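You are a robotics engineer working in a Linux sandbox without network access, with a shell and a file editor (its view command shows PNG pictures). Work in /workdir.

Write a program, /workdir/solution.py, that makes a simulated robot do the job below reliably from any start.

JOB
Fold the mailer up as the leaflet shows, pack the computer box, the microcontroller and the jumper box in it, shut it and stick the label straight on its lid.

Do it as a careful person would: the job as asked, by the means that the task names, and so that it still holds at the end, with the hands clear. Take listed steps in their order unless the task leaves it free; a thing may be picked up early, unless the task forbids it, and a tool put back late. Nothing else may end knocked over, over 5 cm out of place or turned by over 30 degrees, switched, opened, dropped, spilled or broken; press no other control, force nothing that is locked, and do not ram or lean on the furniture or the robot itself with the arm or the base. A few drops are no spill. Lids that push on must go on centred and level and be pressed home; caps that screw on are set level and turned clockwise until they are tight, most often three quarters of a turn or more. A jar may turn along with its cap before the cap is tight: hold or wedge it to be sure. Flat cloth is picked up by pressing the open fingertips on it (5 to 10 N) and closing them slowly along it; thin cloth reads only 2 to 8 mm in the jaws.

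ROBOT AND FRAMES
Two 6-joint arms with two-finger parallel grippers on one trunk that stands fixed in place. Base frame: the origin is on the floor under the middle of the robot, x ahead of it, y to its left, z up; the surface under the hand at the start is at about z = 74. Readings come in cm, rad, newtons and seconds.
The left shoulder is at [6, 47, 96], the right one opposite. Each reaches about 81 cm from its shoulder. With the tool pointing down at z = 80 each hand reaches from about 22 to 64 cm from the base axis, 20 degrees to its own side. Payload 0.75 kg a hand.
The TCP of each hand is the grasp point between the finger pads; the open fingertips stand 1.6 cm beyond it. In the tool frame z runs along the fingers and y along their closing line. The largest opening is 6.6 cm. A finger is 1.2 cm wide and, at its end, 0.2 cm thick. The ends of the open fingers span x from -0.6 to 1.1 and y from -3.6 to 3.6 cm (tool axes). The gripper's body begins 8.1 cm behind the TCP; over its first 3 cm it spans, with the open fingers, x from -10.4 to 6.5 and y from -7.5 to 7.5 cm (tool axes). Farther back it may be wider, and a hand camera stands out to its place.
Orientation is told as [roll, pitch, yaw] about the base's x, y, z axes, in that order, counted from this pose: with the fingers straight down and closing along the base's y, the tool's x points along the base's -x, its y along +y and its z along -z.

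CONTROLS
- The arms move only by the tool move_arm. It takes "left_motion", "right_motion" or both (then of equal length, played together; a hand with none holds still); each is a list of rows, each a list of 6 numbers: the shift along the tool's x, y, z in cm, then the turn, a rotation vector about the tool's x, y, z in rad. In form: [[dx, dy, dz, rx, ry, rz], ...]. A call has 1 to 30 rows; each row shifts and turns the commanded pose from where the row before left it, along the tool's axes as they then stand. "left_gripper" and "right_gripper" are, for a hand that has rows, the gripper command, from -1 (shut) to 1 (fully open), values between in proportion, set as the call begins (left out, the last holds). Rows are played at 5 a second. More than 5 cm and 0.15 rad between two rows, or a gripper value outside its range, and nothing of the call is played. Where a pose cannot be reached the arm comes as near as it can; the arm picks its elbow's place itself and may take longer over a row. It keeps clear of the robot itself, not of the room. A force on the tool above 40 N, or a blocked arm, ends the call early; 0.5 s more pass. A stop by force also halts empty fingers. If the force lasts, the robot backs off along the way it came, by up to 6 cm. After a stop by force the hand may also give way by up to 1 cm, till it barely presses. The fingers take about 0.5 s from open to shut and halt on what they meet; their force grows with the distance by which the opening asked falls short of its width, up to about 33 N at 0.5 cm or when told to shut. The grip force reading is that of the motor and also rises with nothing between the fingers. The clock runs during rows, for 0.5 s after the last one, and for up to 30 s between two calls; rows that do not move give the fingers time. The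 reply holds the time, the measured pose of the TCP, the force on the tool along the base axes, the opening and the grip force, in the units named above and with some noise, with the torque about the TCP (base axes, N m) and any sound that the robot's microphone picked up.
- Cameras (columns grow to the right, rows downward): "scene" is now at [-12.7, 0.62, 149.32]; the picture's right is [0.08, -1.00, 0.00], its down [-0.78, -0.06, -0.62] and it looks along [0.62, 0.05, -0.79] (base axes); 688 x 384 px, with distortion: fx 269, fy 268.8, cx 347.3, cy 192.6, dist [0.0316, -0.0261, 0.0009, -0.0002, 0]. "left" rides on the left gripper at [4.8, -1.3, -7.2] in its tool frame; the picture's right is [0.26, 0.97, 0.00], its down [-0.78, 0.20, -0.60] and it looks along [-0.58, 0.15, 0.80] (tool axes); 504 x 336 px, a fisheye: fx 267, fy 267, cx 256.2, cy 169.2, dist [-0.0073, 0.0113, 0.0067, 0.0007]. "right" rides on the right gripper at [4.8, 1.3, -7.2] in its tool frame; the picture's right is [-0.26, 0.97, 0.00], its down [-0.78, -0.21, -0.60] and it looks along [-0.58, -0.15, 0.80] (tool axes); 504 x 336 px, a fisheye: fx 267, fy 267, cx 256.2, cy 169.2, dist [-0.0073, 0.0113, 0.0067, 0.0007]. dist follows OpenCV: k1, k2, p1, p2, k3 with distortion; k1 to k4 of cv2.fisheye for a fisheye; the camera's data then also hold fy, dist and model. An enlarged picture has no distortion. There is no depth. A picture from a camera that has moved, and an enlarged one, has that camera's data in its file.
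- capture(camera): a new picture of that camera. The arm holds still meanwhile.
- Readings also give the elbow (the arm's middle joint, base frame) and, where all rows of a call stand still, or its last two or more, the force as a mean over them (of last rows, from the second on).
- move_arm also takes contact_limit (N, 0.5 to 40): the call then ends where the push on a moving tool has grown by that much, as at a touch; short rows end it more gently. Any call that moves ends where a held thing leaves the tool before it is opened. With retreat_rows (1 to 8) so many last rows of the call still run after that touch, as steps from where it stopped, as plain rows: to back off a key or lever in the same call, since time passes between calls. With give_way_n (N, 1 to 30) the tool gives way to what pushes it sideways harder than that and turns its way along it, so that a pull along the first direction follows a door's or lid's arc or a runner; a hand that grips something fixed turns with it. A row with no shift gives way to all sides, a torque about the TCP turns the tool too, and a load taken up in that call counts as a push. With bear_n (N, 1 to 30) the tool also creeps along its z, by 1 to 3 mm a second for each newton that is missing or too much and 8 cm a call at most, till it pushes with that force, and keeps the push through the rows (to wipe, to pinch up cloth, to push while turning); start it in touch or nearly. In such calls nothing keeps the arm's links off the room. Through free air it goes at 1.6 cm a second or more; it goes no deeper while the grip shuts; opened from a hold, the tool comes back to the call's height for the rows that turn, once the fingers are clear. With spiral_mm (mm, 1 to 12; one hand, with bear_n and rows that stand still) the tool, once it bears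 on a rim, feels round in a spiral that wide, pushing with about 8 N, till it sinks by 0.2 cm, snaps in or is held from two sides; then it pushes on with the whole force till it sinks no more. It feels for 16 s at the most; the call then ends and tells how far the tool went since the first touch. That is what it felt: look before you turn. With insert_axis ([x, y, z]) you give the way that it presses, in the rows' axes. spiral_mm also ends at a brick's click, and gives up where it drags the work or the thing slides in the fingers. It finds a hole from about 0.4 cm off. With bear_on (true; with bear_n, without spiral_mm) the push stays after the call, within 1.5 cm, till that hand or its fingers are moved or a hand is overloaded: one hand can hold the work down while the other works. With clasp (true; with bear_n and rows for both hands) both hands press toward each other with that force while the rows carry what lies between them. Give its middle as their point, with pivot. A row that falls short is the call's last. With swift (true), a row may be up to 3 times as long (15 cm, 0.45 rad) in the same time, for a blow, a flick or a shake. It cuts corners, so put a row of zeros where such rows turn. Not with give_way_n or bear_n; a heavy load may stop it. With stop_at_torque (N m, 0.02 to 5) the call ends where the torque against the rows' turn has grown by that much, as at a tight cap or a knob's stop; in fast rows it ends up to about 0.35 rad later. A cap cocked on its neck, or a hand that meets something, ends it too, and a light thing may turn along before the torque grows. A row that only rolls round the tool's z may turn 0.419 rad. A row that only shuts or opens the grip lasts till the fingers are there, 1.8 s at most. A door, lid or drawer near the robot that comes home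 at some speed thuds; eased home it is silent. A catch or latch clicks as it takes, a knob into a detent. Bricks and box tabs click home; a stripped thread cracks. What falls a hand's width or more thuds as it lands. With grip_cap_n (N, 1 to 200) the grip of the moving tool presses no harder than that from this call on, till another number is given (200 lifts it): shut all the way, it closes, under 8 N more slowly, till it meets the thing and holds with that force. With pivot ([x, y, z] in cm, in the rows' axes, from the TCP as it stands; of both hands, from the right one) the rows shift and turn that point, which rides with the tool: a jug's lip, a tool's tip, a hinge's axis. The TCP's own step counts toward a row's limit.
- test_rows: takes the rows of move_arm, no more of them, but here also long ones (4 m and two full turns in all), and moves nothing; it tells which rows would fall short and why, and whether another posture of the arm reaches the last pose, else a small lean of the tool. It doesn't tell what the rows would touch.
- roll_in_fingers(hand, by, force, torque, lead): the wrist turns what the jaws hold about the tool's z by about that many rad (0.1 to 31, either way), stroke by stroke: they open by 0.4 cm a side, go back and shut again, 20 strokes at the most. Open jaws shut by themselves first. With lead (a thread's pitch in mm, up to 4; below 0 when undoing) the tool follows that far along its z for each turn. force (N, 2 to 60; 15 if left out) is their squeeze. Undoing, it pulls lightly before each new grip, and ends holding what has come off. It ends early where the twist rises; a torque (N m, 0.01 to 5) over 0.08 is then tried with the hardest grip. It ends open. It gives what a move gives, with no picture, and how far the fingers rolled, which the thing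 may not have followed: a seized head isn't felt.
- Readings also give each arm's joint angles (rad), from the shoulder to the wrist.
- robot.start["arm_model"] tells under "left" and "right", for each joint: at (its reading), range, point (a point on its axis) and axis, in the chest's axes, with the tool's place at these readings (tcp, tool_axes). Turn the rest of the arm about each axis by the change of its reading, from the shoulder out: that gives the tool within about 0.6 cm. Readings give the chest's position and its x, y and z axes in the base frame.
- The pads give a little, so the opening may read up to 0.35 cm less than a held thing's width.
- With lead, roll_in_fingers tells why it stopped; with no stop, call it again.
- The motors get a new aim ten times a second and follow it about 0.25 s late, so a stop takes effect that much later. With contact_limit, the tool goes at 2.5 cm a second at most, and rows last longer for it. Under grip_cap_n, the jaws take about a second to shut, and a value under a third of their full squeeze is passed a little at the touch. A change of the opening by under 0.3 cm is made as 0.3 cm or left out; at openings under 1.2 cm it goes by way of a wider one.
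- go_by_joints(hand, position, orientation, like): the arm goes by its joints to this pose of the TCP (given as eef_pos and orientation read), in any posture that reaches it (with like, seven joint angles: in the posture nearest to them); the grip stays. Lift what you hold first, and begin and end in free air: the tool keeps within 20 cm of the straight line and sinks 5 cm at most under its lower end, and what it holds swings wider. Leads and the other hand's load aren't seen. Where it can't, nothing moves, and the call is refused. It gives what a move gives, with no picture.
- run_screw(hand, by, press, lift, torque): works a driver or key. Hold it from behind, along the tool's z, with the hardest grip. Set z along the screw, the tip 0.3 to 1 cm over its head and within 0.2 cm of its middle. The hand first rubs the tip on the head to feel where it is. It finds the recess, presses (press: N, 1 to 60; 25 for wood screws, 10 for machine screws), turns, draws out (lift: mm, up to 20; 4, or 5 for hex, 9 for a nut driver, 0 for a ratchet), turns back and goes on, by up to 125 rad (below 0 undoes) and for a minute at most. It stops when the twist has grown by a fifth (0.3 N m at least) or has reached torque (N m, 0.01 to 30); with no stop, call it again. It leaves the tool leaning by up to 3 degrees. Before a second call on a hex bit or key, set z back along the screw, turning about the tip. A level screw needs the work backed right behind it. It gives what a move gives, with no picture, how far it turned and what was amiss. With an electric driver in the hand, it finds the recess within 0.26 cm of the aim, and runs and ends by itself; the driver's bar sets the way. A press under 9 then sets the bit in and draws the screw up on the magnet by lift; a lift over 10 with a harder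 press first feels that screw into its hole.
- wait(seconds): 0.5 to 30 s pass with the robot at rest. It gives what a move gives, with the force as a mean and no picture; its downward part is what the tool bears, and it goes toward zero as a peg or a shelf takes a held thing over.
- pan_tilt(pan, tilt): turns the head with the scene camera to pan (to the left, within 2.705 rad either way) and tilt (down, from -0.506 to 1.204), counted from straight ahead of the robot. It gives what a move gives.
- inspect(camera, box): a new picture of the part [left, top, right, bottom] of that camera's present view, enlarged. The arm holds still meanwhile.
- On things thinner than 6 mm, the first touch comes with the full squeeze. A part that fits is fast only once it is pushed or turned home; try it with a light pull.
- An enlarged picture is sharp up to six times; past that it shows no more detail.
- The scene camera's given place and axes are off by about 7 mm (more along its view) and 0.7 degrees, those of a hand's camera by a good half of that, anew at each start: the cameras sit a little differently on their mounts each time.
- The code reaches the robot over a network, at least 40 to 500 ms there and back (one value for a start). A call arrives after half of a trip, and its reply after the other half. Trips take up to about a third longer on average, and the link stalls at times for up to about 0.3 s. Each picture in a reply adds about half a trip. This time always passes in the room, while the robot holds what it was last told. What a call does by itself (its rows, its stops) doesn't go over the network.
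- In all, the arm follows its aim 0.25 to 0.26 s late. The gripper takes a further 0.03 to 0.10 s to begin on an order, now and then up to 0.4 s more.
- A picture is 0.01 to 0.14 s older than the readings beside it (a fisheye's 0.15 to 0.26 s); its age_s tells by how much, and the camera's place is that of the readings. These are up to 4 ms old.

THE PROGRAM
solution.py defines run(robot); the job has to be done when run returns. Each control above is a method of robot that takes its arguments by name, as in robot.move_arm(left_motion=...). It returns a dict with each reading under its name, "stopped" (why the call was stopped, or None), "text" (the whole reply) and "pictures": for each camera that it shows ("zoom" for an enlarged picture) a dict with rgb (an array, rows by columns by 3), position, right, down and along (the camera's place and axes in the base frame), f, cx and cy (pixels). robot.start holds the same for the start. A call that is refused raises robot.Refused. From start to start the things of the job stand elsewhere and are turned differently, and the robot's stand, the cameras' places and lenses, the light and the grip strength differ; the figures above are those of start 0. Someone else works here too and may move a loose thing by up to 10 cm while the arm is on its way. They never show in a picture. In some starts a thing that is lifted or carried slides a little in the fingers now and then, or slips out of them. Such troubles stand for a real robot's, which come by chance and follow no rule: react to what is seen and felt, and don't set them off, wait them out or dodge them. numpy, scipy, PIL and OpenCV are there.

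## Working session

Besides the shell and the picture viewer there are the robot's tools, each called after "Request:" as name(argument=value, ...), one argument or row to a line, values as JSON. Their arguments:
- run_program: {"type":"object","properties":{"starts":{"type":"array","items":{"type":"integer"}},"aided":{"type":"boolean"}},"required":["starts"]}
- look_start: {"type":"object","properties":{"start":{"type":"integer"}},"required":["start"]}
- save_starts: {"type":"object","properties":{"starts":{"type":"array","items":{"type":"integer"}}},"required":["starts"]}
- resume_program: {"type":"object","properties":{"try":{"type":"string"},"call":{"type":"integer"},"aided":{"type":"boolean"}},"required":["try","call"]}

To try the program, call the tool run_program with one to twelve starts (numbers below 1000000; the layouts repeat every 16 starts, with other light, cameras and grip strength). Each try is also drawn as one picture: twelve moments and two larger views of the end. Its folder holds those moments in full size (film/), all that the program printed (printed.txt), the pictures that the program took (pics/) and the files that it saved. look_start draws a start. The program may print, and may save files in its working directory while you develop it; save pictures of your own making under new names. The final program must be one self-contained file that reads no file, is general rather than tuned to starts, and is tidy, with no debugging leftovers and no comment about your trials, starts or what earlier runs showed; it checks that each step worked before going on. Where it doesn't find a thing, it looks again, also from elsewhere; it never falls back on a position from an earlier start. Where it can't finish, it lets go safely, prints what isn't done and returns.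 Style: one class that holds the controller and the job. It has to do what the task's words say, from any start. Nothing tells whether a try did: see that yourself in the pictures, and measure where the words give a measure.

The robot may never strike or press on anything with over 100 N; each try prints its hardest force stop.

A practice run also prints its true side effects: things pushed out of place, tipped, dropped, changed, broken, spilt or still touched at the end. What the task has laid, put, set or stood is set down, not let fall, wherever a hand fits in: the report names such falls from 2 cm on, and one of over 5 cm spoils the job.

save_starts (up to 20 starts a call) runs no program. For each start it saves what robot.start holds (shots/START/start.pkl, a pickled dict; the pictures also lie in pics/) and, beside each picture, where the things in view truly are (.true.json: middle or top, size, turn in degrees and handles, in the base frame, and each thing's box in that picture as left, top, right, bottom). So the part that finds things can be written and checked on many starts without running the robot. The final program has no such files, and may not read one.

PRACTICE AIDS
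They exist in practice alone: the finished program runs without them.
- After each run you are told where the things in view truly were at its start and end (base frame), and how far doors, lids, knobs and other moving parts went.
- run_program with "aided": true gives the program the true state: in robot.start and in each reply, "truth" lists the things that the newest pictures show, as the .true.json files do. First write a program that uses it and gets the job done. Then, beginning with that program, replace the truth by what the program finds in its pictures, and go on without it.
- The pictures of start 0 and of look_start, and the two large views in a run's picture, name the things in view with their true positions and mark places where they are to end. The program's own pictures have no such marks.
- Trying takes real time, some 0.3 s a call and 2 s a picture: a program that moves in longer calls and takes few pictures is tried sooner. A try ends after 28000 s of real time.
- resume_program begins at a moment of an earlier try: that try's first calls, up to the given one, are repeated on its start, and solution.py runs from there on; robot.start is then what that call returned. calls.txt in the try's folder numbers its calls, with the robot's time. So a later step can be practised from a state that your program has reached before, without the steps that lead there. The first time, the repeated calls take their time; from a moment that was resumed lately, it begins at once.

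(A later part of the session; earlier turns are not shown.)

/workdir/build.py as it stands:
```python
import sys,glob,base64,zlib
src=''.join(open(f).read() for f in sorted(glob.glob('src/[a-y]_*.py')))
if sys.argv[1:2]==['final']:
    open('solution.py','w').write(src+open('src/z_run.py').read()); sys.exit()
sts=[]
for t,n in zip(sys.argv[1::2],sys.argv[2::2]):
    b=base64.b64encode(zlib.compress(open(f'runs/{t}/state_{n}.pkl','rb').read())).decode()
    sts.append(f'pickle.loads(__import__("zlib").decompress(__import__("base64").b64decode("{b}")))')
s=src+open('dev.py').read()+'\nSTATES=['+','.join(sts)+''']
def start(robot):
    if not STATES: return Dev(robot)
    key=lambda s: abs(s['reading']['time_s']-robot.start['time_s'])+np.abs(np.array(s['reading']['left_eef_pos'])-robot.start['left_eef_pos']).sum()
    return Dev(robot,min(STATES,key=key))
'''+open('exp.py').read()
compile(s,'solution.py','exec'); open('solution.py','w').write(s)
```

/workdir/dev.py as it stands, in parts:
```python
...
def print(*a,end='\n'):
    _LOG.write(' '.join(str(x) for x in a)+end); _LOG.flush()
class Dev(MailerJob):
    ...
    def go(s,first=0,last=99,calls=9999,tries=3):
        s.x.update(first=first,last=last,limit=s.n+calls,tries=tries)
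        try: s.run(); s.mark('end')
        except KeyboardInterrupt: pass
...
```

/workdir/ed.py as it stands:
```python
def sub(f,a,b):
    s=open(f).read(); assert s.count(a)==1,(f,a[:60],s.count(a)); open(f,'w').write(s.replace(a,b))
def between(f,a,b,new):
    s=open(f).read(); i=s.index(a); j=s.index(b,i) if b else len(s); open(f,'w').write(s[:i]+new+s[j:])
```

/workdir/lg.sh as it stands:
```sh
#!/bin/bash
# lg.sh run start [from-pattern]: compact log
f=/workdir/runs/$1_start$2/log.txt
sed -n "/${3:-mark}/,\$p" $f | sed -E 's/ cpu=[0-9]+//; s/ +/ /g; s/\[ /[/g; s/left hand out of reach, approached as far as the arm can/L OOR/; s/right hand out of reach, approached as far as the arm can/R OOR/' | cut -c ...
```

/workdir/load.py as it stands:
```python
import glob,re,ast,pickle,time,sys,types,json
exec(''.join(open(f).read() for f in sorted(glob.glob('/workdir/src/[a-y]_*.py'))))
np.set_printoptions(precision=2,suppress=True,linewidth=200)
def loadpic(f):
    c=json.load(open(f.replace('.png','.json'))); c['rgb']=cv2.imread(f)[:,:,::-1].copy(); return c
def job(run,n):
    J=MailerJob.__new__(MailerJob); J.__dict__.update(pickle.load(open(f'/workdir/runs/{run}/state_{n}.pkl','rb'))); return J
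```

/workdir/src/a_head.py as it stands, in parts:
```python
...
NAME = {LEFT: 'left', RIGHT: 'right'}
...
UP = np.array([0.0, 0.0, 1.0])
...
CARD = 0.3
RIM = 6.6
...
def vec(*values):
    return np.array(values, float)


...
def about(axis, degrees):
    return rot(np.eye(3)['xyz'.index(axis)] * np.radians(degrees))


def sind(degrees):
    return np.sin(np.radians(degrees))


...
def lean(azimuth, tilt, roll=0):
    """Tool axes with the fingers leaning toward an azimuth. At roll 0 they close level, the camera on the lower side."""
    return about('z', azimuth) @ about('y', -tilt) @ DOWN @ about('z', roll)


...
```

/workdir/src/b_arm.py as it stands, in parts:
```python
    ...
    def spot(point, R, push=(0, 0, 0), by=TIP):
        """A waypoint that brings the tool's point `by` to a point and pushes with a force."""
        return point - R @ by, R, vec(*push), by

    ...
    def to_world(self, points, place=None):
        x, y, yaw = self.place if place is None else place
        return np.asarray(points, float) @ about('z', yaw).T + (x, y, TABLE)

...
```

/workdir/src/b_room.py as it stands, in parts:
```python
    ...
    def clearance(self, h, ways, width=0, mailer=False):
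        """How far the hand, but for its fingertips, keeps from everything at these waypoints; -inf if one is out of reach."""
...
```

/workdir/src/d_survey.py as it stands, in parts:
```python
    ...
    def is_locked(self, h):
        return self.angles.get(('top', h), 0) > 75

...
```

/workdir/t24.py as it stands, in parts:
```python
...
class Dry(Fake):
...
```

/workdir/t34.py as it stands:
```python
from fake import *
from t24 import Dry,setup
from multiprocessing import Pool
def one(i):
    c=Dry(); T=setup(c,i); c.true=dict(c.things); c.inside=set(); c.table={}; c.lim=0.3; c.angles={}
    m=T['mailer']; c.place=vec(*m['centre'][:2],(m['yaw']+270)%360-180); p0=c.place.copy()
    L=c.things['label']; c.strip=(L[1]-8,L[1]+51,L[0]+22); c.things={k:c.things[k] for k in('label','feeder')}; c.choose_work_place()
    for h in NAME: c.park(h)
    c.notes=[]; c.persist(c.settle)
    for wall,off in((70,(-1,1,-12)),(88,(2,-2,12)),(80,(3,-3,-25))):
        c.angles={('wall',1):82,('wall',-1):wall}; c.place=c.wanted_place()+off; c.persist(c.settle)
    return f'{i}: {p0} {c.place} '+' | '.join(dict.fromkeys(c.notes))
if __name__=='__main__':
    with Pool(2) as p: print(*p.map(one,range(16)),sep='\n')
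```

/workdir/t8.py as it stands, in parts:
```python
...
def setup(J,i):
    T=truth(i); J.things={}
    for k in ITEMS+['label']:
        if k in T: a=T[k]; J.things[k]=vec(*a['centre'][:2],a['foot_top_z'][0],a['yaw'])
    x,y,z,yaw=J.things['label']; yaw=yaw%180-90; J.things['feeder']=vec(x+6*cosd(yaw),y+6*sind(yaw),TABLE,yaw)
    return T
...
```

Request:
resume_program(
  try="074_start5",
  call=185,
  aided=true,
)

```text
start 5: the program ran to its end; ended at 489 s after 75 calls; force stops 0; side effects: parcel is still touched; picture: runs/076_start5/film.png
truly, at the start (base frame, cm): mailer middle [27.0, 8.5, 74.1], turned -99.0 degrees; computer box middle [45.9, 25.5, 74.8], turned -110.0 degrees; mailer inside top [27.4, 8.5, 74.3], turned -99.0 degrees; microcontroller middle [31.9, -17.9, 74.8], turned 122.0 degrees; jumper box middle [56.3, 22.4, 74.8], turned 139.0 degrees; label middle [41.7, -18.4, 81.6], turned -89.0 degrees; mailer right back ear middle [33.9, -3.7, 74.1], turned to 0.0 degrees (shut 90.0, open 0.0); mailer right lid wing middle [42.8, -4.0, 74.1], turned to 0.0 degrees (shut 90.0, open 0.0); mailer right wall top middle [24.7, -6.8, 74.1], turned to 0.0 degrees (shut 90.0, open 0.0); mailer right outer wall middle [25.2, -3.3, 74.1], turned to -0.0 degrees (shut 90.0, open 0.0); mailer right inner wall middle [24.2, -10.2, 74.1], turned to 0.0 degrees (shut 90.0, open 0.0); label feeder middle [47.8, -18.3, 77.7], turned -89.0 degrees; mailer back wall middle [35.8, 7.2, 74.1], turned to -0.0 degrees (shut 90.0, open 0.0); mailer left outer wall middle [28.9, 20.4, 74.1], turned to -0.0 degrees (shut 90.0, open 0.0); mailer left back ear middle [37.3, 18.1, 74.1], turned to 0.0 degrees (shut 90.0, open 0.0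); mailer lid middle [44.3, 5.9, 74.1], turned to -0.0 degrees (shut 90.0, open 0.0)
truly, at the end (base frame, cm): mailer middle [33.8, 9.6, 74.1], turned -95.0 degrees; computer box middle [52.7, 26.4, 74.8], turned -111.0 degrees; mailer inside top [34.2, 9.6, 74.3], turned -95.0 degrees; microcontroller middle [30.6, -21.2, 74.8], turned 122.0 degrees; jumper box middle [59.7, 21.7, 74.8], turned 84.0 degrees; label middle [41.7, -18.4, 81.6], turned -89.0 degrees; mailer right outer wall middle [32.8, -2.4, 74.2], turned to 0.1 degrees (shut 90.0, open 0.0); mailer right front ear middle [26.7, -0.8, 77.1], turned to -8.0 degrees (shut 90.0, open 0.0); mailer front wall middle [28.0, 10.1, 77.3], turned to 86.7 degrees (shut 90.0, open 0.0); mailer left inner wall middle [35.1, 24.8, 81.7], turned to 21.0 degrees (shut 90.0, open 0.0); mailer right back ear middle [39.1, -1.9, 77.1], turned to -7.4 degrees (shut 90.0, open 0.0); mailer right wall top middle [32.5, -5.8, 74.2], turned to 0.4 degrees (shut 90.0, open 0.0); mailer back wall middle [39.7, 9.1, 77.3], turned to 85.4 degrees (shut 90.0, open 0.0); mailer left wall top middle [34.9, 23.3, 78.6], turned to 4.0 degrees (shut 90.0, open 0.0); mailer right inner wall middle [32.2, -9.3, 74.2], turned to -0.1 degrees (shut 90.0, open 0.0); white frame sheet middle [33.5, 42.0, 75.4], turned -92.0 degrees
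truly, parts that move: mailer right back ear turns from 90 (shut) to 0 (open) degrees: 0 at the start, -7.5 to 0 on the way, -7.4 at the end; mailer right lid wing turns from 90 (shut) to 0 (open) degrees: 0 at the start, -14.1 to 0 on the way, -13.9 at the end; mailer right wall top turns from 90 (shut) to 0 (open) degrees: 0 at the start, 0 to 0.5 on the way, 0.4 at the end; mailer right outer wall turns from 90 (shut) to 0 (open) degrees: -0 at the start, -0 to 0.1 on the way, 0.1 at the end; mailer right inner wall turns from 90 (shut) to 0 (open) degrees: 0 at the start, -0.1 to 0 on the way, -0.1 at the end; mailer back wall turns from 90 (shut) to 0 (open) degrees: -0 at the start, -0 to 88.5 on the way, 85.4 at the end; mailer left outer wall turns from 90 (shut) to 0 (open) degrees: -0 at the start, -0 to 92.1 on the way, 41.9 at the end; mailer left back ear turns from 90 (shut) to 0 (open) degrees: 0 at the start, -1.8 to 144.7 on the way, 85.8 at the end
```

```bash
cd /workdir && ./lg.sh 076 5 mark 190
```

```text
== mark 185 turn_ears_in (1,) t=327.3
 [186] locate [34.6 8.8 -2.6] err [0.2 0. -0.6] share 0.73 earFL:2/4
 [186-192] tow_mailer 
 [195] locate [33.8 8.6 -6.5] err [0.2 0. -0.5] share 0.74 earFL:4/4
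 [199-203] draw_ear 1 M [33.6, 8.8] -6.0 {'Rback ear': -8, 'back': 73, 'Lback ear': 56, 'front': 80, 'Rfront ear': -8}
 [204-209] fold_ear 1 1 M [33.7, 8.8] -6.0 {'Lback ear': 86}
 [210-215] fold_ear 1 -1 M [33.7, 8.9] -6.0 {'Lfront ear': 98, 'front': 75}
 [221] locate [33.9 9. -6.2] err [0.2 -0. -0.2] share 0.76 earFL:98/98
== mark 221 stand_side (1,) t=414.8
 [222] locate [33.9 9. -6.2] err [0.2 -0. -0.2] share 0.74 innL:2/1
 [227-236] raise_side 1 M [33.8, 9.1] -6.0 {'Linner': 21, 'Lwall top': 4}
 [242] locate [34.2 9.2 -6.4] err [0.3 -0.1 -0.4] share 0.76 outL:42/42 innL:21/21
== mark 242 lock_side (1,) t=456.4
 [243] locate [34.2 9.2 -6.5] err [0.3 -0.1 -0.5] share 0.77 
 [247-251] right_wall 1 -1 99 M [34.0, 9.3] -7.0 {'front': 87}
 [252-256] right_wall 1 1 99 M [33.8, 9.6] -5.0 {'back': 85, 'Llid wing': 10}
 [259] locate [34. 9.5 -4.9] err [0.2 -0.1 0.1] share 0.76 walB:88/85 earBR:0/-7 earFR:0/-8 winR:0/-14
== mark 260 limit t=488.6
```

```bash
cd /workdir && cat > t35.py <<'E'
from fake import *
from t24 import Dry,setup
c=Dry(); T=setup(c,10); c.angles={}; start=vec(27,6.2,-20); end=vec(33.4,8.3,-6); c.place=start; h=-1; c.things={k:c.things[k] for k in('label','feeder')}
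for y,tilt,sw in((19,14,0),(11.5,30,0),(11.5,20,0),(11.5,30,15),(11.5,20,15),(11.5,20,30),(19,14,30),(15,14,30)):
    at=lambda place,up: c.spot(c.to_world((4,y*h,0.5),place)+up*UP,lean(-90*h+(place[2]+end[2])/2+sw,tilt,-90*h))
    print(y,tilt,sw,c.clearance(h,[at(start,-1.5),at(end,0)]).round(1))
E
python3 t35.py
```

```text
19 14 0 -2.2
11.5 30 0 -0.7
11.5 20 0 -0.2
11.5 30 15 0.2
11.5 20 15 0.2
11.5 20 30 -0.1
19 14 30 -1.2
15 14 30 0.1
```

```bash
cd /workdir && python3 - <<'E'
from ed import *
between('src/e_place.py','        def at(h, hold, place, up=0, force=0):','            holds[h] = ','''        def at(h, hold, place, up=0, force=0):
            point, tilt, away = hold
            R = about('z', (place[2] + end[2]) / 2) @ about('y', away) @ lean(-90 * h, tilt, -90 * h)
            return self.spot(self.to_world(point, place) + up * UP, R, -force * UP)

        holds, lengths = {}, {}
        for h in NAME:
            options = [((np.clip(32 - start[0] + y * h * sind(start[2]), -3, 4), y * h, CARD + 0.2), tilt, away)
                       for away in (0, 14) for y, tilt in ((19, 14), (11.5, 26))]
            options = [((-0.5, 7.9 * h, RIM + 0.3), 50, 0)] if self.is_locked(h) else options
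''')
E
OMP_NUM_THREADS=1 python3 t34.py | cut -c1-300 | grep "(" ; cat > exp.py <<'E'
@guarded
def run(c):
    c.go(calls=720,tries=2)
E
python3 build.py
```

```text
10: [ 27.    6.2 -20. ] [33.67  8.3  -6.  ] slide_mailer:1017<settle:1058 h-1 [('deck', -0.6)] | slide_mailer:1019<settle:1058 h-1 [('deck', 0.1)]
```

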